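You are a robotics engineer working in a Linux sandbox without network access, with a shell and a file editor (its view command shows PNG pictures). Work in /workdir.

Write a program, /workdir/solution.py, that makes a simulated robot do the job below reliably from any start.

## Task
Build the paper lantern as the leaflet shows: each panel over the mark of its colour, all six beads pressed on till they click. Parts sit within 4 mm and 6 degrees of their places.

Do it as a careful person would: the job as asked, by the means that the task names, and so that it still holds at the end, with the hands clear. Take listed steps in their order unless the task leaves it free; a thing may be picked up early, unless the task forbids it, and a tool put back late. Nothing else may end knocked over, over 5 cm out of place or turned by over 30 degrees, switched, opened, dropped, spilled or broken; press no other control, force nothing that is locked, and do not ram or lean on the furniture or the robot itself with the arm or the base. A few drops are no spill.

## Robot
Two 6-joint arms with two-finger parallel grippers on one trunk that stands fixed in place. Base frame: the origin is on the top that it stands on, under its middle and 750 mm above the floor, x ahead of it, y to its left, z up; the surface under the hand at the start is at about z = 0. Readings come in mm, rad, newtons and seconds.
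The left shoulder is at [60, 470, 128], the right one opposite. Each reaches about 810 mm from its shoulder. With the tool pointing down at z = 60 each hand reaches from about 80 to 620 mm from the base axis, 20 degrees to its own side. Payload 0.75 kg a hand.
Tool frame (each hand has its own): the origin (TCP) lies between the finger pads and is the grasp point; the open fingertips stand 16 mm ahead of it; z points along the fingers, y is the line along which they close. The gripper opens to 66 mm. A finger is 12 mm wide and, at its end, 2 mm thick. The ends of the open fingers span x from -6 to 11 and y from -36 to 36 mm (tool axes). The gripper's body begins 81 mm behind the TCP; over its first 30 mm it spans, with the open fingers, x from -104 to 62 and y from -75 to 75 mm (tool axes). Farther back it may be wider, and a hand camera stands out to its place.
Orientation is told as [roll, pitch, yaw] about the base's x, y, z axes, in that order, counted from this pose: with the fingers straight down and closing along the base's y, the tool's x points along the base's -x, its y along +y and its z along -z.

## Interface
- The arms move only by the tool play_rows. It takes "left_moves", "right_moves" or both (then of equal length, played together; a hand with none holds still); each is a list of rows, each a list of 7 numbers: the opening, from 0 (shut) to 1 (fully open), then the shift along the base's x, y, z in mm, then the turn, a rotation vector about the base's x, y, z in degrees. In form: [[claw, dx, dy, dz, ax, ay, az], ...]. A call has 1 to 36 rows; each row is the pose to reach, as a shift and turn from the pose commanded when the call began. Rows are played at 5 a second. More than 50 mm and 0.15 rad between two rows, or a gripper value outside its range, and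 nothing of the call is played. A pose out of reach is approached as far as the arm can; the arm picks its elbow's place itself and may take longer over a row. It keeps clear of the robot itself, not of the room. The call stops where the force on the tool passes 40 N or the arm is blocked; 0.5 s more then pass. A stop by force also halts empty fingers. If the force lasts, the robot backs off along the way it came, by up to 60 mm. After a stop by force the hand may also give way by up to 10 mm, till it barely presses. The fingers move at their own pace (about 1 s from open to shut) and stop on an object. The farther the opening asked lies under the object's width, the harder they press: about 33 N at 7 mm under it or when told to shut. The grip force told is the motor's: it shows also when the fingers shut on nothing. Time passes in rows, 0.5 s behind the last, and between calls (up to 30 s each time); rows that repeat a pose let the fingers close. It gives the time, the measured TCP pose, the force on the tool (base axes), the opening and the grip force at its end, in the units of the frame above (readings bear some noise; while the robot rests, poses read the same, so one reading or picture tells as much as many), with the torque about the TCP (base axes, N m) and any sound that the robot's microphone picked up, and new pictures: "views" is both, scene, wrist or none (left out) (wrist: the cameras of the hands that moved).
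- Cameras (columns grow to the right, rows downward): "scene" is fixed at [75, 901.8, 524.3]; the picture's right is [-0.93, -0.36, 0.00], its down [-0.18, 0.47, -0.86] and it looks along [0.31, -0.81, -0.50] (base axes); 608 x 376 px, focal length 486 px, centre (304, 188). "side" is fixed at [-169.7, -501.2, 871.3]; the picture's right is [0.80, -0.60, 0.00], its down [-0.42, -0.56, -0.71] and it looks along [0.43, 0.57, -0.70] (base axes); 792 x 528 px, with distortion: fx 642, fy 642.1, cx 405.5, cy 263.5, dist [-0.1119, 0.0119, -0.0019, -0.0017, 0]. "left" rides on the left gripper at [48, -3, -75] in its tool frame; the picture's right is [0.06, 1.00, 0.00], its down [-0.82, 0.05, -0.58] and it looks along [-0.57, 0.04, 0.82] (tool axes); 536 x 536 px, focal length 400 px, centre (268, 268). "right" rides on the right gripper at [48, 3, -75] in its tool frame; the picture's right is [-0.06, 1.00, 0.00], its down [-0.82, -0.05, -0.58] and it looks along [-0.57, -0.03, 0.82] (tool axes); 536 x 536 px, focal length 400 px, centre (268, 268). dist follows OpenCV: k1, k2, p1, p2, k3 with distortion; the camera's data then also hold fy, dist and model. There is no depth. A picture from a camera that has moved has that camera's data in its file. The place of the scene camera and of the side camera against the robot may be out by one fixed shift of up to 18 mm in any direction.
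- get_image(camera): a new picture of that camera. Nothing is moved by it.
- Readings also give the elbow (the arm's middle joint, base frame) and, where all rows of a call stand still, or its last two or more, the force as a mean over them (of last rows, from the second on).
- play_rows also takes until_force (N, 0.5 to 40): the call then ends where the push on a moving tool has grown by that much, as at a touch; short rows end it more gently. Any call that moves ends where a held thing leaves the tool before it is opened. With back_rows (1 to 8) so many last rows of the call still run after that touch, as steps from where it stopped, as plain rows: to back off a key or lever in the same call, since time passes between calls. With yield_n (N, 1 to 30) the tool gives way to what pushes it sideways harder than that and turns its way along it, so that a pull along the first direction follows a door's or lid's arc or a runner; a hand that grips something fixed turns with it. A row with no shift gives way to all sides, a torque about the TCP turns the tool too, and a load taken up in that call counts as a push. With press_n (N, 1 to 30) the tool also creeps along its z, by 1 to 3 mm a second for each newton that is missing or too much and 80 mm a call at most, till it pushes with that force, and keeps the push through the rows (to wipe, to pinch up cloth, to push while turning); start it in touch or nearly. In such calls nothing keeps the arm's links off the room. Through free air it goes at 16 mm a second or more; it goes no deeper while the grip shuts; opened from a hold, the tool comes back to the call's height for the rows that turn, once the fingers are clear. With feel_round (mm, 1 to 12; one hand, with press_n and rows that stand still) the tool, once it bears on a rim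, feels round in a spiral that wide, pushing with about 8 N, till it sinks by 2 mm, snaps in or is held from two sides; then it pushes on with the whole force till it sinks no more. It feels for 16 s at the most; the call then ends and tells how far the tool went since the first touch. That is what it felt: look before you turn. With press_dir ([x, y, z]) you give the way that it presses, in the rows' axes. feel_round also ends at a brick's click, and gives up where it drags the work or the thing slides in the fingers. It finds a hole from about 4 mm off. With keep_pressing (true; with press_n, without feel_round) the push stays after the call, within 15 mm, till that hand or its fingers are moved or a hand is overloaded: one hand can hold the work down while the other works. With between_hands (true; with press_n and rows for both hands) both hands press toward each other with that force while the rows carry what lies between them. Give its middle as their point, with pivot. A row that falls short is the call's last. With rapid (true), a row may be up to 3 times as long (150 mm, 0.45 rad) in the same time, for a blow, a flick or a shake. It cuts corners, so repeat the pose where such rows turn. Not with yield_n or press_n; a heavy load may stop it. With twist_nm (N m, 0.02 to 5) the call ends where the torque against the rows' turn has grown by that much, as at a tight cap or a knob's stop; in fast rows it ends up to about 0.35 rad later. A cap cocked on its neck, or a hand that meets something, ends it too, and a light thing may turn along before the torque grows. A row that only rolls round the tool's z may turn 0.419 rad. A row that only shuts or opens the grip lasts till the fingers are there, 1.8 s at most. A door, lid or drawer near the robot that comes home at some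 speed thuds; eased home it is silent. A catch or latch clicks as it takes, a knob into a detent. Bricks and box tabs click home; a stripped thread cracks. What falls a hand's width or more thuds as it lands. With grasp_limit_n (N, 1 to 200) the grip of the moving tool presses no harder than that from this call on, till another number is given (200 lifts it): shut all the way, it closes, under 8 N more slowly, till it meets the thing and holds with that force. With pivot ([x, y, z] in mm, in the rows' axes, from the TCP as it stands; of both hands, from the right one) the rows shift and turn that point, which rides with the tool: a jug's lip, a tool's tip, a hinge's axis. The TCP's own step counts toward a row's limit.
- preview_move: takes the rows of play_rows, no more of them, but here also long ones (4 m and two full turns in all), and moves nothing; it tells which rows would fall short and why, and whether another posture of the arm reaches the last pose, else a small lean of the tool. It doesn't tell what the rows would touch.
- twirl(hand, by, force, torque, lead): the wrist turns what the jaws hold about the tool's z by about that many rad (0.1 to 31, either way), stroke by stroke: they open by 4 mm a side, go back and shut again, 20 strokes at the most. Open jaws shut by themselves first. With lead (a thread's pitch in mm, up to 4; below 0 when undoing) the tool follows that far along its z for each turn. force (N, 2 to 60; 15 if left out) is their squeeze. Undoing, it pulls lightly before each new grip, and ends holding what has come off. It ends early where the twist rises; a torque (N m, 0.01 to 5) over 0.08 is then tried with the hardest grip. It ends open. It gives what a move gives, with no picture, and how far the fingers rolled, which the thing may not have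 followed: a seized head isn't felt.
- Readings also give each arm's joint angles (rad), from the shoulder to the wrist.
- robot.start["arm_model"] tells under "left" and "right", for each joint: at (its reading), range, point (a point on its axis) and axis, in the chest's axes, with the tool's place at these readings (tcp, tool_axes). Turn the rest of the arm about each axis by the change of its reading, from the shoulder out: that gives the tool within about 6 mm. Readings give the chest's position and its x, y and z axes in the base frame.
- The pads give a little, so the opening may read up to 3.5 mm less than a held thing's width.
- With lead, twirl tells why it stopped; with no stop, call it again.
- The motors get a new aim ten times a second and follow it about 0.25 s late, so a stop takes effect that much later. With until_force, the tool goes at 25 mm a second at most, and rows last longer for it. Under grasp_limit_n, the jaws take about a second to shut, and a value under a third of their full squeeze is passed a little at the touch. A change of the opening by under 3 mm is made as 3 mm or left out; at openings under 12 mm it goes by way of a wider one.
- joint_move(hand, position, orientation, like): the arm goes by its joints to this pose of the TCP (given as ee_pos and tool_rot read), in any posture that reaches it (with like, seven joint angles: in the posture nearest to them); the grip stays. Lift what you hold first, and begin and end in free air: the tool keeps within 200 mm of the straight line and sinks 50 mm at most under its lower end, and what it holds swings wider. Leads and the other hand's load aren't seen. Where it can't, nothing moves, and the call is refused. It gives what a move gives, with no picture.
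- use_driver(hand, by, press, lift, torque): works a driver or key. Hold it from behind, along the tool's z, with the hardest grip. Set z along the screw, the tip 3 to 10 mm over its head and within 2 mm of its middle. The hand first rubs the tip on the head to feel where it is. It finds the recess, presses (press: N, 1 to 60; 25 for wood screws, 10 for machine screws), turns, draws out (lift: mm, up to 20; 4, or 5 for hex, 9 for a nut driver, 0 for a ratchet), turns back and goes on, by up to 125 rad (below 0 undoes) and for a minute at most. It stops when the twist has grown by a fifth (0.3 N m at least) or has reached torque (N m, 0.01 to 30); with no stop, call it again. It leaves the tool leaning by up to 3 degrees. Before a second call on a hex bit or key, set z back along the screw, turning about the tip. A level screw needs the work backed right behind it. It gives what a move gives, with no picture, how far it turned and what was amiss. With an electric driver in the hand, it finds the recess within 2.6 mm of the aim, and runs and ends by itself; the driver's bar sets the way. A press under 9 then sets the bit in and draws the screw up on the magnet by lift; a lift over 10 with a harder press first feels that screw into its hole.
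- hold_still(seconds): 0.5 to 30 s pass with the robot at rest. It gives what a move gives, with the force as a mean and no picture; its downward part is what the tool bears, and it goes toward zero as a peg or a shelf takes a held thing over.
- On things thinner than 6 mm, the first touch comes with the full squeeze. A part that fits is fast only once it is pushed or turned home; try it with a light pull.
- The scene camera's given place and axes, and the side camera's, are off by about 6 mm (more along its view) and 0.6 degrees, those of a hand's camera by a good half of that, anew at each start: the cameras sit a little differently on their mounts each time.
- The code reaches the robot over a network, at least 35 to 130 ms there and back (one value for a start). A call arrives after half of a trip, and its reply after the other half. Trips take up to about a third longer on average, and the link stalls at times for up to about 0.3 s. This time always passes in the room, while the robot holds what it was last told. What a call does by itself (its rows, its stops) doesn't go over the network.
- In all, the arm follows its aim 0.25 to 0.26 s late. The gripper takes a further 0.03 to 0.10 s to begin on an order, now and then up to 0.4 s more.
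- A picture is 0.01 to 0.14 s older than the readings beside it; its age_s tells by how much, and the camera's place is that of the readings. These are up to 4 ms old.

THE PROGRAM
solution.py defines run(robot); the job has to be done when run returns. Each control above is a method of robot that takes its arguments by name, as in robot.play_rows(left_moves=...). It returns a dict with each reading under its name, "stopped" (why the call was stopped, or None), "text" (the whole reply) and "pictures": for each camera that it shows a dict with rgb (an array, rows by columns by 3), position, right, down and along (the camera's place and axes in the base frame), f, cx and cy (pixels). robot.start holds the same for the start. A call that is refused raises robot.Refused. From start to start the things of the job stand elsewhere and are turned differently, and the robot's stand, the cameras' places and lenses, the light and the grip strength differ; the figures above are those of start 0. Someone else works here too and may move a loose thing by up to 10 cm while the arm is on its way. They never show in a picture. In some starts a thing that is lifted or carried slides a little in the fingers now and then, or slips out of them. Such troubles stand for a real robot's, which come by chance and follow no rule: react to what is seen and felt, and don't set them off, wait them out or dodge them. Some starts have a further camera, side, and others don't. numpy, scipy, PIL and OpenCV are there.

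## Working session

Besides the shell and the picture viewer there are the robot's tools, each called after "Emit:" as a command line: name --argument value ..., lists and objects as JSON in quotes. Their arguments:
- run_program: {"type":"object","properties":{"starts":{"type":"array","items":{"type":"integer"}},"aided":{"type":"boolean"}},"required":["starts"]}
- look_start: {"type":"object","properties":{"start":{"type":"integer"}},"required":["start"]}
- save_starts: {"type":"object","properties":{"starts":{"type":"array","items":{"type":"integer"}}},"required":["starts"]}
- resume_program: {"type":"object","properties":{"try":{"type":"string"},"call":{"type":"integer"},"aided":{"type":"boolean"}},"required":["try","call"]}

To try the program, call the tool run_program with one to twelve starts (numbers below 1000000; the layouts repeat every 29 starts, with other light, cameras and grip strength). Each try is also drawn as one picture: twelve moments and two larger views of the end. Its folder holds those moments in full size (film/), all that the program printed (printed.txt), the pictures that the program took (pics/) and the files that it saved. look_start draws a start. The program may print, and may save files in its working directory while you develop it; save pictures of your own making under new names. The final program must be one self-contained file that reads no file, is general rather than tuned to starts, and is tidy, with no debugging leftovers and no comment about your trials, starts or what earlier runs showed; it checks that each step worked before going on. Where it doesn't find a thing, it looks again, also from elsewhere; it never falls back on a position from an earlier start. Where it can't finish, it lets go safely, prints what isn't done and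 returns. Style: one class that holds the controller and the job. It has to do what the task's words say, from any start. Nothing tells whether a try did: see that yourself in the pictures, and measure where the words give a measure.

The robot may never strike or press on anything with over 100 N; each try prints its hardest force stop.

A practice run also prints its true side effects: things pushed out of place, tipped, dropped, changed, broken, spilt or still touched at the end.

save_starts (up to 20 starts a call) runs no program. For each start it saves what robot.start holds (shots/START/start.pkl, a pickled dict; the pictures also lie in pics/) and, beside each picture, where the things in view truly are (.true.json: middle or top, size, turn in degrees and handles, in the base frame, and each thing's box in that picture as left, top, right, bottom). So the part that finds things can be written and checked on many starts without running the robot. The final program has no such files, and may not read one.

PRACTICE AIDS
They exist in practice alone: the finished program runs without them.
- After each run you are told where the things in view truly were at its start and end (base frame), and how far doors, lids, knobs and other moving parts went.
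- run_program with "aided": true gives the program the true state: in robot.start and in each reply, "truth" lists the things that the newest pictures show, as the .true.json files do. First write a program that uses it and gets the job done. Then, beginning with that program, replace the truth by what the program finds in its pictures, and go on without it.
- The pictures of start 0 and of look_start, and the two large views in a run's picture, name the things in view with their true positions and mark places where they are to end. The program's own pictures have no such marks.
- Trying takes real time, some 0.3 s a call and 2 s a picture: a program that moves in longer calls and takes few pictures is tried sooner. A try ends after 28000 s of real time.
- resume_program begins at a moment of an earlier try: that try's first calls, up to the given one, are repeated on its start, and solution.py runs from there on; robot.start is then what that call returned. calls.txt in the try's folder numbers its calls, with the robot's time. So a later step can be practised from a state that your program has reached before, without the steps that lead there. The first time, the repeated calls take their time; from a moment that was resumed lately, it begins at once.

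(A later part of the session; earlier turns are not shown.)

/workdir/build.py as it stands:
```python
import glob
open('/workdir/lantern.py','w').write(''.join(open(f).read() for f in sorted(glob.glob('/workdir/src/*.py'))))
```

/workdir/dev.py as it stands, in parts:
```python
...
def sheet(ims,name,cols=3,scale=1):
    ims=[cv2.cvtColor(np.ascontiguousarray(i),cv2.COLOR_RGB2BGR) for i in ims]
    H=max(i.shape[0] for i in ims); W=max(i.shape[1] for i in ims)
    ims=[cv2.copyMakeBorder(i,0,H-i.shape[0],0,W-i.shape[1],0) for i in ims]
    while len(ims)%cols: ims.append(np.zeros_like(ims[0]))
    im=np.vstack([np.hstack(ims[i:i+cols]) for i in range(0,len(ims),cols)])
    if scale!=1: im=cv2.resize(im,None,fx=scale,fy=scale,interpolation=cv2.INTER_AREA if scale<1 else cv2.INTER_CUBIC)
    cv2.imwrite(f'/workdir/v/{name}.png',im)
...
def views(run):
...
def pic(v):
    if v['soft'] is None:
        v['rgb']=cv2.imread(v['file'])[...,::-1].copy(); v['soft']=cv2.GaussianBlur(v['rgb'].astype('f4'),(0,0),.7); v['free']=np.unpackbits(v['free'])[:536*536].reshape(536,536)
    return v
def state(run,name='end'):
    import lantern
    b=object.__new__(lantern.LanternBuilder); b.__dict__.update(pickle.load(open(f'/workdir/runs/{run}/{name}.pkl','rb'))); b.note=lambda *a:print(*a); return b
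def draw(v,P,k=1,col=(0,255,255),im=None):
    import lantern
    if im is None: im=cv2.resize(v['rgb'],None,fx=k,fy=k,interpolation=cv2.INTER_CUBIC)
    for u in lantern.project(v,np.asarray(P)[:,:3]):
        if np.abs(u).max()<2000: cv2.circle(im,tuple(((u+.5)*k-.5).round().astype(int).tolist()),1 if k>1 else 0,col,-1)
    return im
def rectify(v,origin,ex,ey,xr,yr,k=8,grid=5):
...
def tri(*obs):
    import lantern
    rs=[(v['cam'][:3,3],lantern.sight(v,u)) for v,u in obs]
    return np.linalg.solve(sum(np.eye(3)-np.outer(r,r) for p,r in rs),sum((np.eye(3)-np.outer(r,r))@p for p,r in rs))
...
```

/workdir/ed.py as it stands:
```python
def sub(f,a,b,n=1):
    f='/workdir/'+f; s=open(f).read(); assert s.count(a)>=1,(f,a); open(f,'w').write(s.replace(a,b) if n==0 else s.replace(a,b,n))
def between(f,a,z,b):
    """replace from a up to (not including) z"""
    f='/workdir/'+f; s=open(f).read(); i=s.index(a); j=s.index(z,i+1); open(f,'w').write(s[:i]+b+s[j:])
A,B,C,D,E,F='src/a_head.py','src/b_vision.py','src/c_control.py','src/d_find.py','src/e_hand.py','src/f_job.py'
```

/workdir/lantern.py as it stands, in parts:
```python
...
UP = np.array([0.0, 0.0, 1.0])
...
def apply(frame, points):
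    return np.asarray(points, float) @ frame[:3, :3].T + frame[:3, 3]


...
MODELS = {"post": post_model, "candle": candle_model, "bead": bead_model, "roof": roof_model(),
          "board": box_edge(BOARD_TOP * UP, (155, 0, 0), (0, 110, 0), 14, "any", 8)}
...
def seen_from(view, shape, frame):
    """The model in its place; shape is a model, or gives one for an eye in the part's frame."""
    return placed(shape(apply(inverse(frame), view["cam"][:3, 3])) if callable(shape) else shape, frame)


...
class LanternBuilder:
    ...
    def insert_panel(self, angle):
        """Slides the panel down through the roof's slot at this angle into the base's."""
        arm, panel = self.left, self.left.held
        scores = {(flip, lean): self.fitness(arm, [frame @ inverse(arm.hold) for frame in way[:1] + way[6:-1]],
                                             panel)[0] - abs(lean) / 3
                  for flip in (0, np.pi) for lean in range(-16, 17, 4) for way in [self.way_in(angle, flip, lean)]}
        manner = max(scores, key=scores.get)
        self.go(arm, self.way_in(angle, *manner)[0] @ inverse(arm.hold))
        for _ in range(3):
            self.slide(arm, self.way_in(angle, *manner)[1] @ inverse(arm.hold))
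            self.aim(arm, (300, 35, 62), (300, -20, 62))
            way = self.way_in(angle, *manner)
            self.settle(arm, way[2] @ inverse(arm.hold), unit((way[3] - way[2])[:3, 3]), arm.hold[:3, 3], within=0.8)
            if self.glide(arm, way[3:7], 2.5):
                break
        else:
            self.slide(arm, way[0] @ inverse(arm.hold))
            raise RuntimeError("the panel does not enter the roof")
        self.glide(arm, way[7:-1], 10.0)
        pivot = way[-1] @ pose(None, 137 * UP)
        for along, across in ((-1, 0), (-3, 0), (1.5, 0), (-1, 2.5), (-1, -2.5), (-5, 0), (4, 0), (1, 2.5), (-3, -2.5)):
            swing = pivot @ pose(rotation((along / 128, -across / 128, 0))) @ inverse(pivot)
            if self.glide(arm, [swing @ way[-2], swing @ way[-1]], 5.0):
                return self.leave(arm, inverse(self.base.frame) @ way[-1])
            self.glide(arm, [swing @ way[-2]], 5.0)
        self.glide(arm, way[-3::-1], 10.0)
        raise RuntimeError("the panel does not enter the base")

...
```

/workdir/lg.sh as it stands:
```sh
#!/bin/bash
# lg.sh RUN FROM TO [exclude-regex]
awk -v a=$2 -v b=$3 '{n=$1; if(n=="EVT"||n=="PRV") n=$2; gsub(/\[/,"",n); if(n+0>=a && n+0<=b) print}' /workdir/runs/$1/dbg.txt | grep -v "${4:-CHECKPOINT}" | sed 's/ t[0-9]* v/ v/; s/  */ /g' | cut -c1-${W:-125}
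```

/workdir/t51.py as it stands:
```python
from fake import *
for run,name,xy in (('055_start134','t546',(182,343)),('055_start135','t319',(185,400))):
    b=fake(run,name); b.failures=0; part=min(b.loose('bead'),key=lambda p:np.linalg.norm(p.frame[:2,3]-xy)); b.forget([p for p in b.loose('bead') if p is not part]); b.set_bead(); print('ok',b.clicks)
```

```bash
cd /workdir && cat t56.py; grep -n "CHECKPOINT" runs/065_start138/dbg.txt | sed -n 15,18p;  W=150 ./lg.sh 065_start138 575 625 | grep -v ^PRV; echo; grep -n "CHECKPOINT" runs/065_start140/dbg.txt | tail -6; W=150 ./lg.sh 065_start140 755 866 "CHECKPOINT\|plan\|grip"| grep -v ^PRV
```

```text
import glob,re,numpy as np,sys
n=bad=0; rows=[]
for f in sorted(glob.glob('runs/*/dbg.txt')):
    if f<'runs/'+sys.argv[1]: continue
    L=open(f).read().split('\n'); s=''; first=False
    for l in L:
        if 'hold panel' in l: first=True; s+=' '
        m=re.search(r'glide (True|False)',l)
        if m: s+=('e' if first else '') + ('+' if m[1]=='True' else 'X'); n+=first; bad+=first and m[1]=='False'; first=False
        if 'pop' in l and 'EVT' in l: s+='P'
    if s.strip(): print(f[5:-8],s.replace('e+++','.').replace('  ',' '))
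print(n,bad)
276:[520 t832 v113] CHECKPOINT s14
303:[558 t914 v119] CHECKPOINT s15
338:[606 t1019 v125] CHECKPOINT s16
365:[642 t1097 v131] CHECKPOINT s17
[575 v121] locate hand_over panel 1 share 0.73 good 72 [-1.1 0.1 -0.3] [-1.7 -1.2 3.4]
[576 v121] settle 1.07 in 1
[577 v121] slide lag [ 1.2 0.8 -0.1] [1.2, 0.9, 3.2] open 25.8
[578 v121] grip left 0 -> 10.8 33.1
[579 v121] grip right 26.0 -> 25.8 0.0
[581 v121] grip right 66.0 -> 65.8 0.1
[588 v124] fit roof 1 share 0.75 good 100 [-0. 0. 0.3] [ 2. -0.7 1. ]
[588 v124] fit roof 1 share 0.59 good 155 [-0. -0. -0.] [-0.6 2.3 -0.4]
[588 v124] fit roof 1 share 0.60 good 173 [-0. -0. -0.] [-0.8 2.1 -0.3]
[588 v124] locate check_hold panel 3 share 0.64 good 317 [ 0.7 0.2 -2.2] [-1.2 -0.3 -1.7]
[588 v124] hold panel [0.5 0.4 2.3] [ 0.3 -0.4 1.5] open 10.8
[590 v124] settle 0.78 in 2
[591 v124] glide True [-19.4 4.7 151. ] [-3.7, 1.8, -3.2] open 10.8
[592 v124] glide True [-18.9 6.5 151.5] [1.1, 0.7, 1.5] open 10.8
[593 v124] glide False [-14.3 4.1 162.3] [2.7, -0.8, 18.8] open 10.8
[594 v124] glide True [-18.1 6.3 151.6] [0.0, 1.2, -3.6] open 10.8
[595 v124] glide False [-17.2 5.3 161.9] [2.5, 0.6, 16.1] open 10.8
[596 v124] glide True [-20.5 8.9 151.6] [-1.2, 2.2, -3.9] open 10.8
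[597 v124] glide False [-12.4 3.9 161.6] [2.2, -0.7, 16.1] open 10.8
[598 v124] glide True [-15.6 5.4 152. ] [-1.6, 1.3, -3.7] open 10.8
[599 v124] glide False [-16.6 0.6 161.3] [1.3, -0.9, 15.8] open 10.8
[600 v124] glide True [-18.3 3.5 153.2] [-0.2, 1.4, -3.5] open 10.8
[601 v124] glide False [-15.5 7.5 161.2] [0.7, 0.0, 16.2] open 10.8
[602 v124] glide True [-18.2 10.1 150.2] [0.4, 0.2, -4.6] open 10.8
[603 v124] glide True [-23.5 7.4 155. ] [0.5, 0.6, 7.9] open 10.8
[604 v124] grip left 26.0 -> 25.3 0.1
[606 v125] locate verify panel 1 share 0.68 good 51 [-0.1 -0.1 -0.7] [-2. 1.1 1. ]
[608 v125] grip left 66.0 -> 65.8 0.0
[608 v125] plan right panel [441. -34. 7.] score -5.3 lean 50 cpu 0.1
[608 v125] plan left panel [441. -34. 7.] score 4.0 lean 50 cpu 0.0
[608 v125] plan right panel [ 398. -126. 7.] score 2.9 lean 50 cpu 0.0
[608 v125] plan left panel [ 398. -126. 7.] score -4.8 lean 50 cpu 0.1
[610 v126] locate take panel 1 share 0.71 good 68 [ 0.1 1.5 -0.3] [-3.9 -0.1 0.2]
[612 v126] settle 0.82 in 2
[613 v126] slide lag [-0.3 0.2 0.1] [-4.8, -3.1, 0.0] open 25.8
[614 v126] grip right 0 -> 10.8 33.3
[619 v127] locate hand_over panel 1 share 0.71 good 68 [-0.1 0.4 -0.5] [-2.6 1.5 0.5]
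[621 v127] settle 0.98 in 2
[622 v127] slide lag [-1.9 -0.4 0.2] [0.5, -0.9, 1.7] open 25.8
[623 v127] grip left 0 -> 11.0 33.5
[624 v127] grip right 26.0 -> 25.8 0.1

389:[697 t1165 v147] CHECKPOINT s16
416:[733 t1245 v153] CHECKPOINT s17
441:[769 t1329 v159] CHECKPOINT s18
471:[810 t1421 v165] CHECKPOINT s19
506:[863 t1543 v174] CHECKPOINT s20
508:[866 t1552 v174] CHECKPOINT end
[760 v158] fit roof 1 share 0.73 good 69 [-0. 0. 0.3] [ 1. -0.7 0.1]
[760 v158] fit roof 1 share 0.72 good 163 [-0. -0. 0.2] [-0.4 1.3 0.7]
[760 v158] fit roof 1 share 0.65 good 147 [-0. -0. 0.1] [-0.9 1.1 -0.1]
[760 v158] locate check_hold panel 3 share 0.41 good 204 [-0.1 -0.5 -1. ] [ 2.8 -0.6 -0.5]
[760 v158] hold panel [ 0.3 -0.5 0.9] [-1.4 1.3 1.6] open 10.8
[763 v158] settle 0.74 in 3
[764 v158] glide True [-17.9 7.8 151.2] [-2.9, 2.1, -3.7] open 10.8
[765 v158] glide True [-15.9 7.9 152.5] [0.6, -0.7, 2.2] open 10.8
[766 v158] glide True [-15.9 8.1 154.8] [-0.1, -0.9, 9.6] open 10.8
[769 v159] locate verify panel 1 share 0.58 good 44 [0.8 0.1 0. ] [-0.8 3.1 1.2]
[773 v160] locate take panel 1 share 0.68 good 58 [-0. 0.3 0.1] [-0.8 0.3 0.2]
[776 v160] settle 1.27 in 3
[777 v160] slide lag [ 0.6 -0.2 -0.1] [-4.8, -3.3, -0.2] open 25.9
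[783 v161] locate hand_over panel 1 share 0.73 good 68 [ 0.8 0.4 -0.3] [-1.8 3.8 0.6]
[786 v161] settle 0.70 in 3
[787 v161] slide lag [0.8 0.3 1.3] [0.3, 0.6, 2.6] open 25.9
[798 v164] fit roof 1 share 0.68 good 51 [-0. -0. 0.2] [ 0.9 -0.1 -0.1]
[798 v164] fit roof 1 share 0.66 good 87 [-0. -0. 0.1] [-0.5 2.1 -0. ]
[798 v164] fit roof 1 share 0.55 good 63 [ 0. -0. 0.1] [-0.7 0.6 0.2]
[798 v164] locate check_hold panel 3 share 0.61 good 294 [ 0.2 -0.7 0.1] [ 3.9 1.5 -0.5]
[798 v164] hold panel [ 0.1 -0.7 -0.1] [-1.4 -0.1 1.8] open 10.8
[800 v164] settle 0.87 in 2
[801 v164] glide True [-22. -2.4 157. ] [2.6, -6.0, 3.1] open 10.8
[802 v164] glide True [-15.9 -6.7 153.3] [0.7, -2.8, 2.3] open 10.8
[803 v164] glide False [-18.3 -9.7 160.5] [0.0, -4.4, 12.4] open 10.8
[804 v164] glide True [-17.5 -8. 153.9] [-4.1, 5.7, -3.6] open 10.8
[805 v164] glide False [-20.2 -12.3 159.8] [-0.8, -3.6, 12.4] open 10.8
[806 v164] glide True [-19.9 -10.7 152.9] [-3.8, 4.2, -3.8] open 10.8
[807 v164] glide True [-14.7 -7.8 155.3] [2.0, -3.6, 5.5] open 10.8
[810 v165] locate verify panel 1 share 0.54 good 41 [-0.2 -1. -0.6] [0.9 0.5 1.2]
[814 v166] locate take panel 1 share 0.62 good 48 [0.2 0.2 0.1] [-1. 1.8 0.1]
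[816 v166] settle 1.18 in 2
[817 v166] slide lag [ 1.4 -2.9 1. ] [-6.2, -1.8, -0.7] open 25.9
[823 v167] locate hand_over panel 1 share 0.63 good 61 [ 1.9 0.1 -0.2] [-1.4 6.4 2.3]
[827 v167] settle 1.06 in 4
[828 v167] slide lag [-1.2 -0.7 -0.3] [-0.3, 0.6, 1.6] open 25.9
[839 v170] fit roof 1 share 0.62 good 40 [-0. -0. -0.3] [-0.7 0.8 0.2]
[839 v170] fit roof 1 share 0.57 good 85 [-0. -0. 0.1] [-0.9 0.8 0.2]
[839 v170] fit roof 1 share 0.62 good 100 [-0. -0. 0.1] [-0.8 0.5 -0.3]
[839 v170] locate check_hold panel 3 share 0.58 good 283 [ 1.4 -1.9 0.8] [ 5.9 6.8 -0.6]
[839 v170] hold panel [-0.6 -2.4 -0.7] [-1.3 1.6 3.7] open 10.8
[842 v170] settle 0.72 in 3
[843 v170] glide False [-17. -6.3 163.1] [-0.7, -0.7, 2.4] open 10.8
[849 v173] fit roof 1 share 0.65 good 46 [ 0. -0. -0.5] [ 0.3 -0.5 0.1]
[849 v173] fit roof 1 share 0.60 good 91 [-0. -0. -0.] [-0.4 0.5 -0.1]
[849 v173] fit roof 1 share 0.61 good 106 [-0. -0. -0.1] [-0.7 0.4 -0.4]
[849 v173] locate check_hold panel 3 share 0.58 good 281 [ 0.3 -0.6 0.1] [1. 0.9 0.8]
[849 v173] hold panel [-0.1 -0.7 -0.1] [ 0.1 0.2 -0.3] open 10.8
[853 v173] settle 0.97 in 4
[854 v173] glide True [-15.6 -8.8 157.6] [2.1, -4.3, 3.1] open 10.8
[855 v173] glide True [-13.9 -7. 156.7] [1.0, -0.8, 2.6] open 10.8
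[856 v173] glide False [-15.6 -9.5 163.2] [-3.4, -2.5, 17.4] open 10.8
[857 v173] glide True [-14.9 -7.3 155.2] [-3.0, 2.4, -2.3] open 10.8
[858 v173] glide False [-17.1 -10.2 162.9] [-2.3, -2.8, 14.6] open 10.8
[859 v173] glide True [-17.4 -8. 155.6] [-2.6, 2.6, -4.4] open 10.8
[860 v173] glide True [-11.9 -6.3 156.7] [0.4, -0.7, 2.5] open 10.8
[863 v174] locate verify panel 1 share 0.62 good 48 [-0.2 0.3 -0.7] [-1. -0.4 0.6]
```

```bash
cd /workdir && cat > e54.py <<'E'
from ed import *
sub(F,'''        for along, across in ((-1, 0), (-3, 0), (1.5, 0), (-1, 2.5), (-1, -2.5), (-5, 0), (4, 0), (1, 2.5), (-3, -2.5)):
''','''        for across, along in itertools.product((0, 2.5, -2.5), (-1, 1.5, -3.5, 4, -6)):
''')
E
python3 e54.py && python3 build.py && python3 t51.py 2>&1 | tail -5
```

```text
rearranged bead 86 -> 90 cpu 5
rearranged bead 90 -> 0 cpu 2
ok 1
ok 2
```

Emit:
run_program --starts '[168,166,178]' --aided true

```text
start 168: the program ran to its end; ended at 1369 s after 756 calls; force stops 0; side effects: none; picture: runs/066_start168/film.png
truly, at the start (base frame, mm): lantern base middle [271.0, 240.0, 20.0], turned -99.0 degrees; bamboo post middle [470.0, 555.0, 90.0], turned -90.0 degrees; bamboo post middle [470.0, 480.0, 90.0], turned -90.0 degrees; bamboo post middle [470.0, 405.0, 90.0], turned -90.0 degrees; bamboo post middle [410.0, 555.0, 90.0], turned -90.0 degrees; bamboo post middle [410.0, 480.0, 90.0], turned -90.0 degrees; bamboo post middle [410.0, 405.0, 90.0], turned -90.0 degrees; battery candle middle [201.0, 615.0, 34.0], turned 85.0 degrees; lantern roof middle [233.0, -39.0, 30.0], turned 0.0 degrees; red lantern panel middle [475.0, -13.0, 84.0], turned -86.0 degrees; yellow lantern panel middle [429.0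, -17.0, 84.0], turned -86.0 degrees; green lantern panel middle [383.0, -20.0, 84.0], turned -86.0 degrees; red lantern panel middle [436.0, -106.0, 84.0], turned -86.0 degrees; yellow lantern panel middle [390.0, -110.0, 84.0], turned -86.0 degrees; green lantern panel middle [482.0, -103.0, 84.0], turned -86.0 degrees; gold bead middle [287.0, 463.0, 18.0], turned -155.0 degrees
truly, at the end (base frame, mm): lantern base middle [270.0, 240.0, 20.0], turned -99.0 degrees; bamboo post middle [207.0, 292.0, 90.0], turned -149.0 degrees; bamboo post middle [194.0, 211.0, 90.0], turned -149.0 degrees; bamboo post middle [258.0, 159.0, 90.0], turned -149.0 degrees; bamboo post middle [283.0, 321.0, 90.0], turned -149.0 degrees; bamboo post middle [347.0, 270.0, 90.0], turned -129.0 degrees; bamboo post middle [335.0, 189.0, 90.0], turned -129.0 degrees; battery candle middle [270.0, 240.0, 66.0], turned -24.0 degrees; lantern roof middle [271.0, 240.0, 174.0], turned 21.0 degrees; red lantern panel middle [200.0, 251.0, 100.0], turned -99.0 degrees; yellow lantern panel middle [315.0, 295.0, 100.0], turned -39.0 degrees; green lantern panel middle [296.0, 174.0, 100.0], turned 21.0 degrees; red lantern panel middle [340.0, 230.0, 100.0], turned -99.0 degrees; yellow lantern panel middle [226.0, 185.0, 100.0], turned -38.0 degrees; green lantern panel middle [245.0, 307.0, 100.0], turned 21.0 degrees; gold bead middle [347.0, 270.0, 170.0], turned 171.0 degrees
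Trouble 400 the bead is not where it was
The lantern is built.

start 166: the program ran to its end; ended at 961 s after 648 calls; force stops 6, the hardest at 47 N; side effects: none; picture: runs/066_start166/film.png
truly, at the start (base frame, mm): lantern base middle [266.0, 194.0, 20.0], turned 86.0 degrees; bamboo post middle [469.0, 506.0, 90.0], turned -90.0 degrees; bamboo post middle [469.0, 431.0, 90.0], turned -90.0 degrees; bamboo post middle [469.0, 356.0, 90.0], turned -90.0 degrees; bamboo post middle [409.0, 505.0, 90.0], turned -90.0 degrees; bamboo post middle [409.0, 430.0, 90.0], turned -90.0 degrees; bamboo post middle [409.0, 355.0, 90.0], turned -90.0 degrees; battery candle middle [279.0, 436.0, 42.0], turned -66.0 degrees; lantern roof middle [190.0, -152.0, 30.0], turned 167.0 degrees; red lantern panel middle [476.0, -60.0, 84.0], turned -88.0 degrees; yellow lantern panel middle [430.0, -62.0, 84.0], turned -88.0 degrees; green lantern panel middle [384.0, -64.0, 84.0], turned -88.0 degrees; red lantern panel middle [433.0, -152.0, 84.0], turned -88.0 degrees; yellow lantern panel middle [387.0, -154.0, 84.0], turned -88.0 degrees; green lantern panel middle [479.0, -150.0, 84.0], turned -88.0 degrees; gold bead middle [240.0, 382.0, 18.0], turned 43.0 degrees
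truly, at the end (base frame, mm): lantern base middle [266.0, 195.0, 20.0], turned 87.0 degrees; bamboo post middle [197.0, 239.0, 90.0], turned -143.0 degrees; bamboo post middle [194.0, 157.0, 90.0], turned -162.0 degrees; bamboo post middle [263.0, 113.0, 90.0], turned -140.0 degrees; bamboo post middle [270.0, 277.0, 90.0], turned -143.0 degrees; bamboo post middle [339.0, 233.0, 90.0], turned -123.0 degrees; bamboo post middle [335.0, 151.0, 90.0], turned -122.0 degrees; battery candle middle [266.0, 194.0, 66.0], turned -127.0 degrees; lantern roof middle [266.0, 195.0, 174.0], turned -152.0 degrees; red lantern panel middle [476.0, -60.0, 84.0], turned -88.0 degrees; yellow lantern panel middle [430.0, -62.0, 84.0], turned -88.0 degrees; green lantern panel middle [384.0, -64.0, 84.0], turned -88.0 degrees; red lantern panel middle [433.0, -152.0, 84.0], turned -88.0 degrees; yellow lantern panel middle [387.0, -154.0, 84.0], turned -88.0 degrees; green lantern panel middle [479.0, -150.0, 84.0], turned -88.0 degrees; gold bead middle [264.0, 113.0, 170.0], turned 3.0 degrees
Trouble 523 stopped on the way (None)
Trouble 571 the bead has slipped out of the fingers
Trouble 607 no room to take the bead
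Trouble 645 no room to take the bead
Not done: the beads, the panels, the clicks

start 178: the program ran to its end; ended at 1746 s after 1202 calls; force stops 0; side effects: none; picture: runs/066_start178/film.png
truly, at the start (base frame, mm): lantern base middle [221.0, 70.0, 20.0], turned 11.0 degrees; bamboo post middle [470.0, 455.0, 90.0], turned -90.0 degrees; bamboo post middle [470.0, 380.0, 90.0], turned -90.0 degrees; bamboo post middle [470.0, 305.0, 90.0], turned -90.0 degrees; bamboo post middle [410.0, 455.0, 90.0], turned -90.0 degrees; bamboo post middle [410.0, 380.0, 90.0], turned -90.0 degrees; bamboo post middle [410.0, 305.0, 90.0], turned -90.0 degrees; battery candle middle [210.0, 282.0, 42.0], turned -98.0 degrees; lantern roof middle [253.0, -251.0, 30.0], turned 85.0 degrees; red lantern panel middle [469.0, -122.0, 84.0], turned -89.0 degrees; yellow lantern panel middle [423.0, -122.0, 84.0], turned -89.0 degrees; green lantern panel middle [377.0, -123.0, 84.0], turned -89.0 degrees; red lantern panel middle [424.0, -212.0, 84.0], turned -89.0 degrees; yellow lantern panel middle [378.0, -213.0, 84.0], turned -89.0 degrees; green lantern panel middle [470.0, -212.0, 84.0], turned -89.0 degrees; gold bead middle [362.0, 474.0, 18.0], turned -166.0 degrees
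truly, at the end (base frame, mm): lantern base middle [221.0, 71.0, 20.0], turned 11.0 degrees; bamboo post middle [167.0, 133.0, 90.0], turned -157.0 degrees; bamboo post middle [141.0, 54.0, 90.0], turned -159.0 degrees; bamboo post middle [195.0, -6.0, 90.0], turned -158.0 degrees; bamboo post middle [247.0, 149.0, 90.0], turned -159.0 degrees; bamboo post middle [302.0, 87.0, 90.0], turned -139.0 degrees; bamboo post middle [275.0, 10.0, 90.0], turned -138.0 degrees; battery candle middle [220.0, 71.0, 66.0], turned -125.0 degrees; lantern roof middle [221.0, 71.0, 174.0], turned -109.0 degrees; red lantern panel middle [208.0, 141.0, 100.0], turned 11.0 degrees; yellow lantern panel middle [288.0, 48.0, 100.0], turned -109.0 degrees; green lantern panel middle [168.0, 25.0, 100.0], turned -48.0 degrees; red lantern panel middle [236.0, 2.0, 100.0], turned 11.0 degrees; yellow lantern panel middle [154.0, 95.0, 100.0], turned 72.0 degrees; green lantern panel middle [274.0, 119.0, 100.0], turned -49.0 degrees; gold bead middle [167.0, 134.0, 170.0], turned 119.0 degrees
Trouble 261 the bead is not where it was
Trouble 282 the bead is not where it was
Trouble 335 the bead is not where it was
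Trouble 979 the panel is not where it was
The lantern is built.
```

```bash
cd /workdir; python3 t56.py 066; grep CHECKPOINT runs/066_start166/dbg.txt | tail -8; W=200 ./lg.sh 066_start166 440 648 | grep -v ^PRV
```

```text
066_start166 P
066_start168  . .     .     e++X+X++ . .
066_start178  eX . .     e++X+X++     . . .
13 1
[442 t689 v89] CHECKPOINT s11
[482 t748 v97] CHECKPOINT s12
[512 t804 v105] CHECKPOINT s13
[523 t810 v106] CHECKPOINT t523
[571 t862 v115] CHECKPOINT t571
[607 t890 v124] CHECKPOINT t607
[645 t942 v133] CHECKPOINT t645
[648 t961 v133] CHECKPOINT end
[440 v89] push 46 [331.96 244.53 194.91] [0.3, -0.9, 2.5] open 0.0
[442 v89] grip left 27.0 -> 27.0 0.1
[454 v92] identify bead True [283.9 504. 7. ] tilt 0
[454 v92] plan left bead [284. 504. 7.] score -2.4 lean 0 cpu 5.1
[458 v93] locate take bead 1 share 0.61 good 36 [ 0.2 -0.4 0. ] [ 0.2 0.5 -0.1]
[459 v93] settle 0.84 in 1
[460 v93] slide lag [-0.2 0.4 0.7] [0.5, -0.4, 2.6] open 27.0
[461 v93] grip left 0 -> 16.6 33.2
[464 v94] fit roof 1 share 0.50 good 30 [-0. 0. 0.4] [ 2.6 -1.4 -0.1]
[464 v94] locate check_hold bead 1 share 0.82 good 29 [ 4.1 1.8 -0.1] [-0.3 -0. -0.5]
[464 v94] hold bead [0.2 4.6 0.1] [ 0.2 -0.1 0.3] open 16.6
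[467 v94] settle 0.55 in 3
[468 v94] slide lag [-0.7 -0.5 0.3] [-0.4, -1.2, 3.0] open 16.6
[469 v94] slide lag [ 0.3 -1.1 2.2] [-0.2, -1.0, 6.0] open 16.6
[471 v94] push 14 [-38.3 73.9 8.9] [1.5, -3.7, 1.9] open 16.6
EVT 472 737.2 None ['heard: snap']
[473 v94] push 20 [-34.3 74.4 6.9] [0.5, -3.6, 0.4] open 16.6
[475 v94] grip left 24 -> 23.5 0.0
[476 v94] push 12 [184.09 168.39 175.99] [0.2, -0.5, 1.4] open 23.7
[477 v94] grip left 30 -> 29.5 0.0
[478 v95] fit bead 1 share 0.61 good 38 [ 0. -0. 0.] [-0.3 4.4 0.1]
[480 v96] fit bead 1 share 0.54 good 33 [ 0. -0. 0.] [-2.1 1.6 0.1]
[480 v96] fit bead 1 share 0.07 good 4 [-0.1 0.1 -0. ] [-1.6 1.9 13.2]
[482 v97] locate verify bead 1 share 0.73 good 44 [-0.1 0.1 0. ] [-1.8 1.6 0.3]
[488 v100] identify bead True [419.7 467.4 7. ] tilt 0
[488 v100] plan left bead [420. 467. 7.] score -3.2 lean 0 cpu 4.6
[490 v101] locate take bead 1 share 0.70 good 41 [ 0.4 -0.5 0. ] [ 0.3 0.9 -0.1]
[493 v101] settle 0.53 in 3
[494 v101] slide lag [-0.8 -1.4 0.5] [1.0, -0.9, 2.9] open 26.7
[495 v101] grip left 0 -> 15.9 32.7
[498 v102] fit roof 1 share 0.70 good 81 [-0. -0. -0.6] [-3.2 1.5 -0.3]
[498 v102] locate check_hold bead 1 share 0.79 good 26 [0.5 0.6 0.1] [-0.8 -0.5 -0.3]
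[498 v102] hold bead [ 0.1 1. -0.1] [ 0.5 -0.4 0.1] open 15.9
[499 v102] settle 0.78 in 1
[500 v102] slide lag [-0.3 0.1 -2.3] [3.6, -3.4, 1.4] open 15.9
[501 v102] slide lag [ 0.2 -1.9 1.2] [0.7, -0.6, 8.4] open 15.9
EVT 502 793.8 None ['heard: snap']
[503 v102] push 14 [82.2 2.2 7.1] [1.2, -1.9, 1.0] open 15.9
[505 v102] grip left 24 -> 23.8 0.0
[506 v102] push 12 [258.97 282.87 175.92] [3.2, -2.1, 3.0] open 23.8
[507 v102] grip left 30 -> 29.8 0.0
[508 v103] fit bead 1 share 0.08 good 5 [ 0. -0. 0.] [-2.7 -2.3 0. ]
[510 v104] fit bead 1 share 0.55 good 33 [ 0. -0. -0.] [-0.8 -1.3 0. ]
[510 v104] fit bead 1 share 0.10 good 6 [-0.2 -0.4 -0.3] [-3.5 1.4 13. ]
[512 v105] locate verify bead 1 share 0.49 good 29 [ 0.1 -0.1 0. ] [-0.3 -1. -0.1]
EVT 515 808.0 None ["left hand out of reach, approached as far as the arm can: row 14 (row 14: the arm would meet the robot's body; short by 3.0 mm and 0.017 rad)"]
EVT 523 809.6 None ["left hand out of reach, approached as far as the arm can: row 2 (row 2: the arm would meet the robot's body; short by 9.0 mm and 0.122 rad)"]
[523 v106] TROUBLE stopped on the way (None) travel:1046 < look_at:1126 < <genexpr>:1143 < see:1143 < identify:1381 < take_upright:1755 < set_bead:1846 < build:2079
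[526 v106] grip left 66.0 -> 65.8 0.1
[538 v111] fit board 5 share 0.62 good 221 [ 0. 0. -0.1] [ 0.1 -0.8 -0.1]
[557 v114] identify bead True [173.8 491.7 7.3] tilt 80
[557 v114] plan left bead [174. 492. 7.] score -inf lean False cpu 0.8
[557 v114] plan left bead [174. 492. 7.] score -inf lean False cpu 0.8
[561 v114] plan left bead [174. 492. 7.] score -14.4 lean 110 cpu 7.8
[567 v115] locate take bead 1 share 0.33 good 21 [-0. -0.2 -0.1] [-0.5 0.2 -0. ]
[568 v115] settle 0.45 in 1
[569 v115] slide lag [-0. -0. 0.1] [1.7, -0.3, 1.3] open 26.8
[570 v115] grip left 0 -> 13.3 33.1
EVT 571 861.5 stopped in row 3 (left hand): the held thing left the tool; the commanded pose is now the measured one ['stopped in row 3 (left hand): the held thing left the tool; the commanded pose is
[571 v115] TROUBLE the bead has slipped out of the fingers check_grip:1019 < send:1006 < follow:1029 < slide:1056 < take:1554 < rearrange:1749 < take_upright:1760 < set_bead:1846 < build:2079
[574 v115] grip left 66.0 -> 65.5 0.0
[586 v120] fit board 5 share 0.56 good 199 [ 0. -0. 0.] [-0.5 0. -0.1]
EVT 595 885.9 None ["left hand out of reach, approached as far as the arm can: row 3 (row 3: the arm would meet the robot's body; short by 3.0 mm and 0.035 rad)"]
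[607 v124] identify bead True [169.9 496.3 7.6] tilt 87
[607 v124] plan left bead [170. 496. 8.] score -inf lean False cpu 1.2
[607 v124] plan left bead [170. 496. 8.] score -inf lean False cpu 1.0
[607 v124] plan left bead [170. 496. 8.] score -inf lean False cpu 9.6
[607 v124] TROUBLE no room to take the bead take:1541 < rearrange:1749 < take_upright:1760 < set_bead:1846 < build:2079
[626 v130] fit board 5 share 0.67 good 181 [0. 0. 0.] [ 0.8 0.2 -0.1]
[645 v133] identify bead True [169.5 496.3 8.4] tilt 87
[645 v133] plan left bead [170. 496. 8.] score -inf lean False cpu 1.1
[645 v133] plan left bead [170. 496. 8.] score -inf lean False cpu 1.0
[645 v133] plan left bead [170. 496. 8.] score -inf lean False cpu 9.9
[645 v133] TROUBLE no room to take the bead take:1541 < rearrange:1749 < take_upright:1760 < set_bead:1846 < build:2079
```

View /workdir/runs/066_start166/film.png

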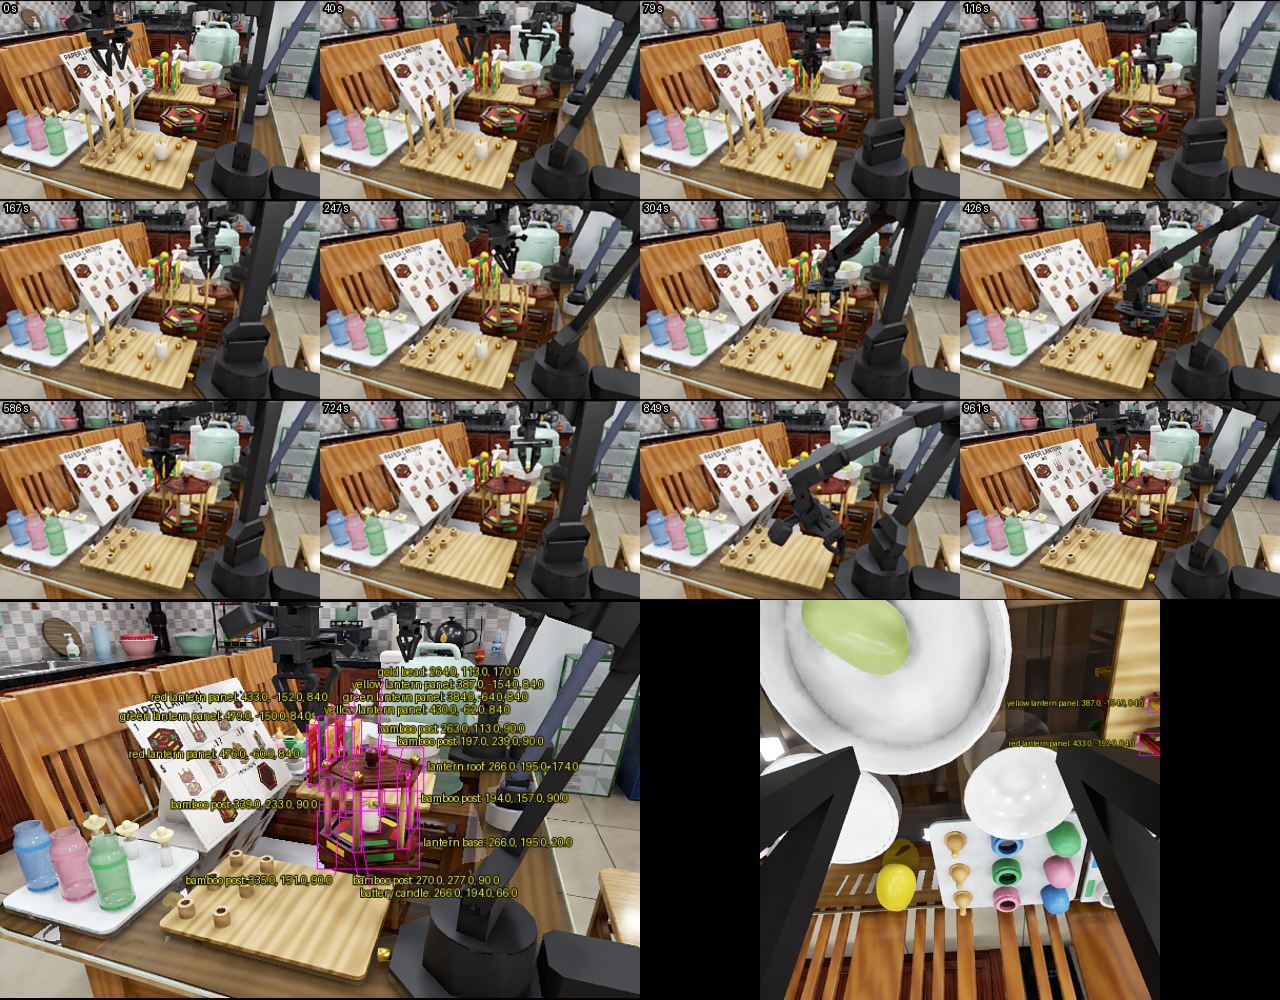

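```bash
cd /workdir && cat > t61.py <<'E'
from dev import *
from lantern import *
np.set_printoptions(suppress=True,precision=1,linewidth=150)
run=sys.argv[1]; V=views(run); ims=[]
for i in map(int,sys.argv[2:]):
    v=pic(V[i]); im=v['rgb'].copy()
    print(i,v['tool'][:3,3],v['tool'][:3,2].round(2),v['tool'][:3,1].round(2),[(apply(F,9*UP),F[:3,2].round(2)) for k,F in v['parts'] if k=='bead' and F[2,3]<50])
    for k,F in v['parts']:
        if k=='bead': im=draw(v,seen_from(v,bead_model,F),col=(255,0,255),im=im)
        if k=='board': im=draw(v,seen_from(v,MODELS['board'],F),col=(0,0,255),im=im)
    cv2.putText(im,str(i),(5,20),0,.7,(0,255,255),2); ims.append(im)
sheet(ims,'a',3,1)
E
python3 t61.py 066_start166 111 112 113 114 121 122; W=200 ./lg.sh 064_start137 200 700 | grep -i "identify\|plan left bead\|grip left 0" | tail -22
```

```text
111 [178.  493.   75.3] [-0.5 -0.1 -0.9] [-0.2  1.  -0. ] [(array([166. , 492.5,  14. ]), array([0., 0., 1.]))]
112 [166.6 490.8 165.5] [-0.4  0.1 -0.9] [ 0.3  0.9 -0. ] [(array([166. , 492.5,  14. ]), array([0., 0., 1.]))]
113 [169.9 492.5 111.6] [-0.3 -0.3 -0.9] [-0.7  0.8  0. ] [(array([166. , 492.5,  14. ]), array([0., 0., 1.]))]
114 [195.9 495.8  63.7] [-0.5 -0.1 -0.9] [-0.2  1.  -0. ] [(array([165. , 491.3,   8.8]), array([-1. , -0.1,  0.2]))]
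121 [177.2 491.5  92.4] [-0.5  0.  -0.9] [ 0.  1. -0.] [(array([164.6, 491.8,  14. ]), array([0., 0., 1.]))]
122 [168.8 489.3 112.6] [-0.4 -0.1 -0.9] [-0.2  1.  -0. ] [(array([164.6, 491.8,  14. ]), array([0., 0., 1.]))]
[463 v107] identify bead True [174.3 490.8 5.3] tilt 79
[463 v107] plan left bead [174. 491. 5.] score -inf lean False cpu 1.1
[463 v107] plan left bead [174. 491. 5.] score -inf lean False cpu 1.1
[467 v107] plan left bead [174. 491. 5.] score -15.8 lean 118 cpu 10.0
[475 v108] grip left 0 -> 17.1 33.0
[491 v112] identify bead True [312.9 363.9 14.9] tilt 85
[495 v112] plan left bead [313. 364. 15.] score -8.1 lean 40 cpu 2.1
[503 v113] grip left 0 -> 16.8 32.8
[523 v117] identify bead True [309.6 374. 7.4] tilt 0
[523 v117] plan left bead [310. 374. 7.] score -2.4 lean 0 cpu 5.1
[532 v118] grip left 0 -> 16.8 32.9
[556 v126] identify bead True [420.7 467.4 7.4] tilt 0
[556 v126] plan left bead [421. 467. 7.] score -2.7 lean 0 cpu 4.1
[562 v127] grip left 0 -> 15.7 33.2
[593 v134] identify bead True [267.6 575.3 8.1] tilt 89
[593 v134] plan left bead [268. 575. 8.] score -9.6 lean 50 cpu 2.0
[600 v135] grip left 0 -> 16.8 33.1
[615 v139] identify bead True [312.3 372.7 7.5] tilt 0
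[615 v139] plan left bead [312. 373. 8.] score -2.2 lean 0 cpu 5.6
[625 v140] grip left 0 -> 15.7 33.1
[651 v143] grip left 0 -> 0.0 26.0
[677 v148] grip left 0 -> 10.9 33.1
```

View /workdir/v/a.png

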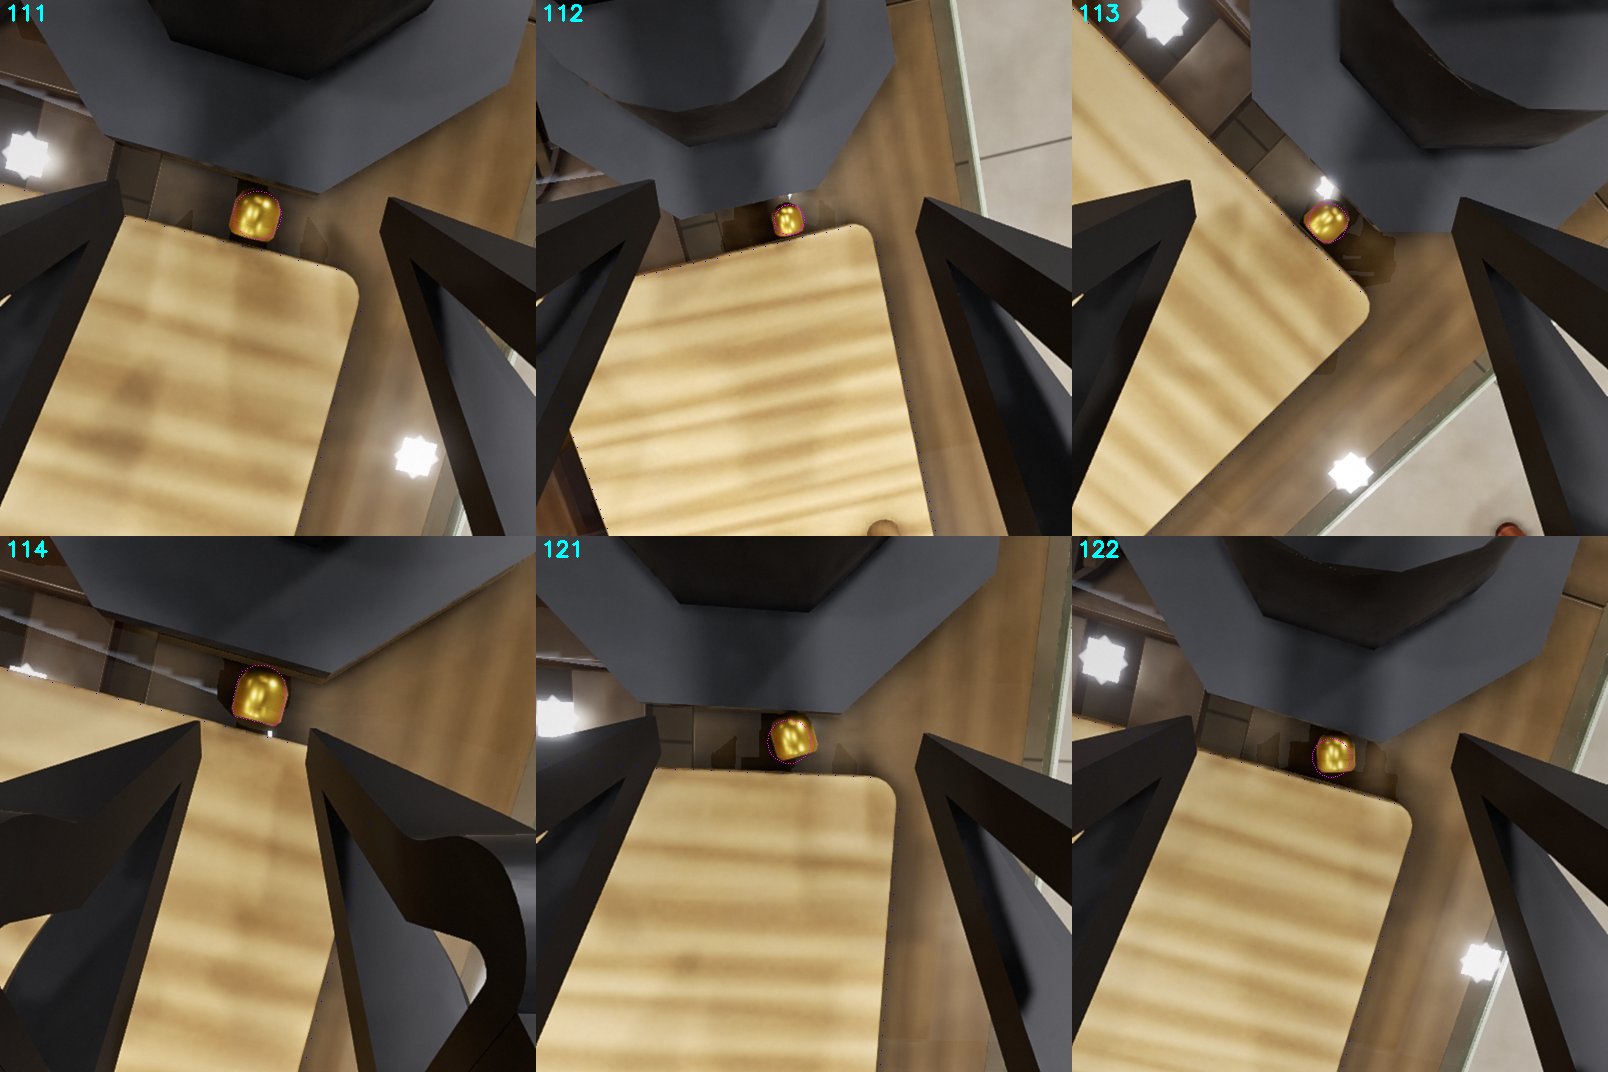

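```bash
cd /workdir && cat > t62.py <<'E'
from dev import *
from lantern import *
np.set_printoptions(suppress=True,precision=1,linewidth=150)
V=views('066_start166')
a,b,c,d,e,f=[pic(V[i]) for i in (111,112,113,114,121,122)]
p=tri((a,(318,192)),(b,(852-536,184)),(c,(1378-1072,232)),(d,(329,672-536)),(e,(841-536,711-536)),(f,(1358-1072,738-536))); print(p,p-(60,470,0))
p=tri((a,(106,133)),(b,(680-536,219)),(c,(1253-1072,100)),(d,(99,607-536)),(e,(647-536,702-536)),(f,(1211-1072,691-536))); print(p,p-(60,470,0))
p=tri((a,(513,80)),(b,(894-536,62)),(e,(994-536,574-536)),(f,(1541-1072,653-536))); print(p,p-(60,470,0))
ims=[rectify(v,(60,470,z),(0,-1,0),(1,0,0),(-90,70),(60,130),k=6,grid=5) for v,z in ((a,10),(e,10),(d,10),(c,10))]
sheet(ims,'a',2,.8)
print(state('066_start166').left.points)
E
python3 t62.py; cat t51.py
```

```text
[155.1 510.3  41.6] [95.1 40.3 41.6]
[150.9 429.7   6.2] [ 90.9 -40.3   6.2]
[ 93.7 570.4  16.1] [ 33.7 100.4  16.1]
[[ 60.  470.   79.9]
 [ 60.  470.  127.9]
 [110.4 467.  429.6]
 [307.5 455.2 461.1]
 [406.1 449.2 476.8]
 [403.9 449.4 372.1]]
from fake import *
for run,name,xy in (('055_start134','t546',(182,343)),('055_start135','t319',(185,400))):
    b=fake(run,name); b.failures=0; part=min(b.loose('bead'),key=lambda p:np.linalg.norm(p.frame[:2,3]-xy)); b.forget([p for p in b.loose('bead') if p is not part]); b.set_bead(); print('ok',b.clicks)
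```

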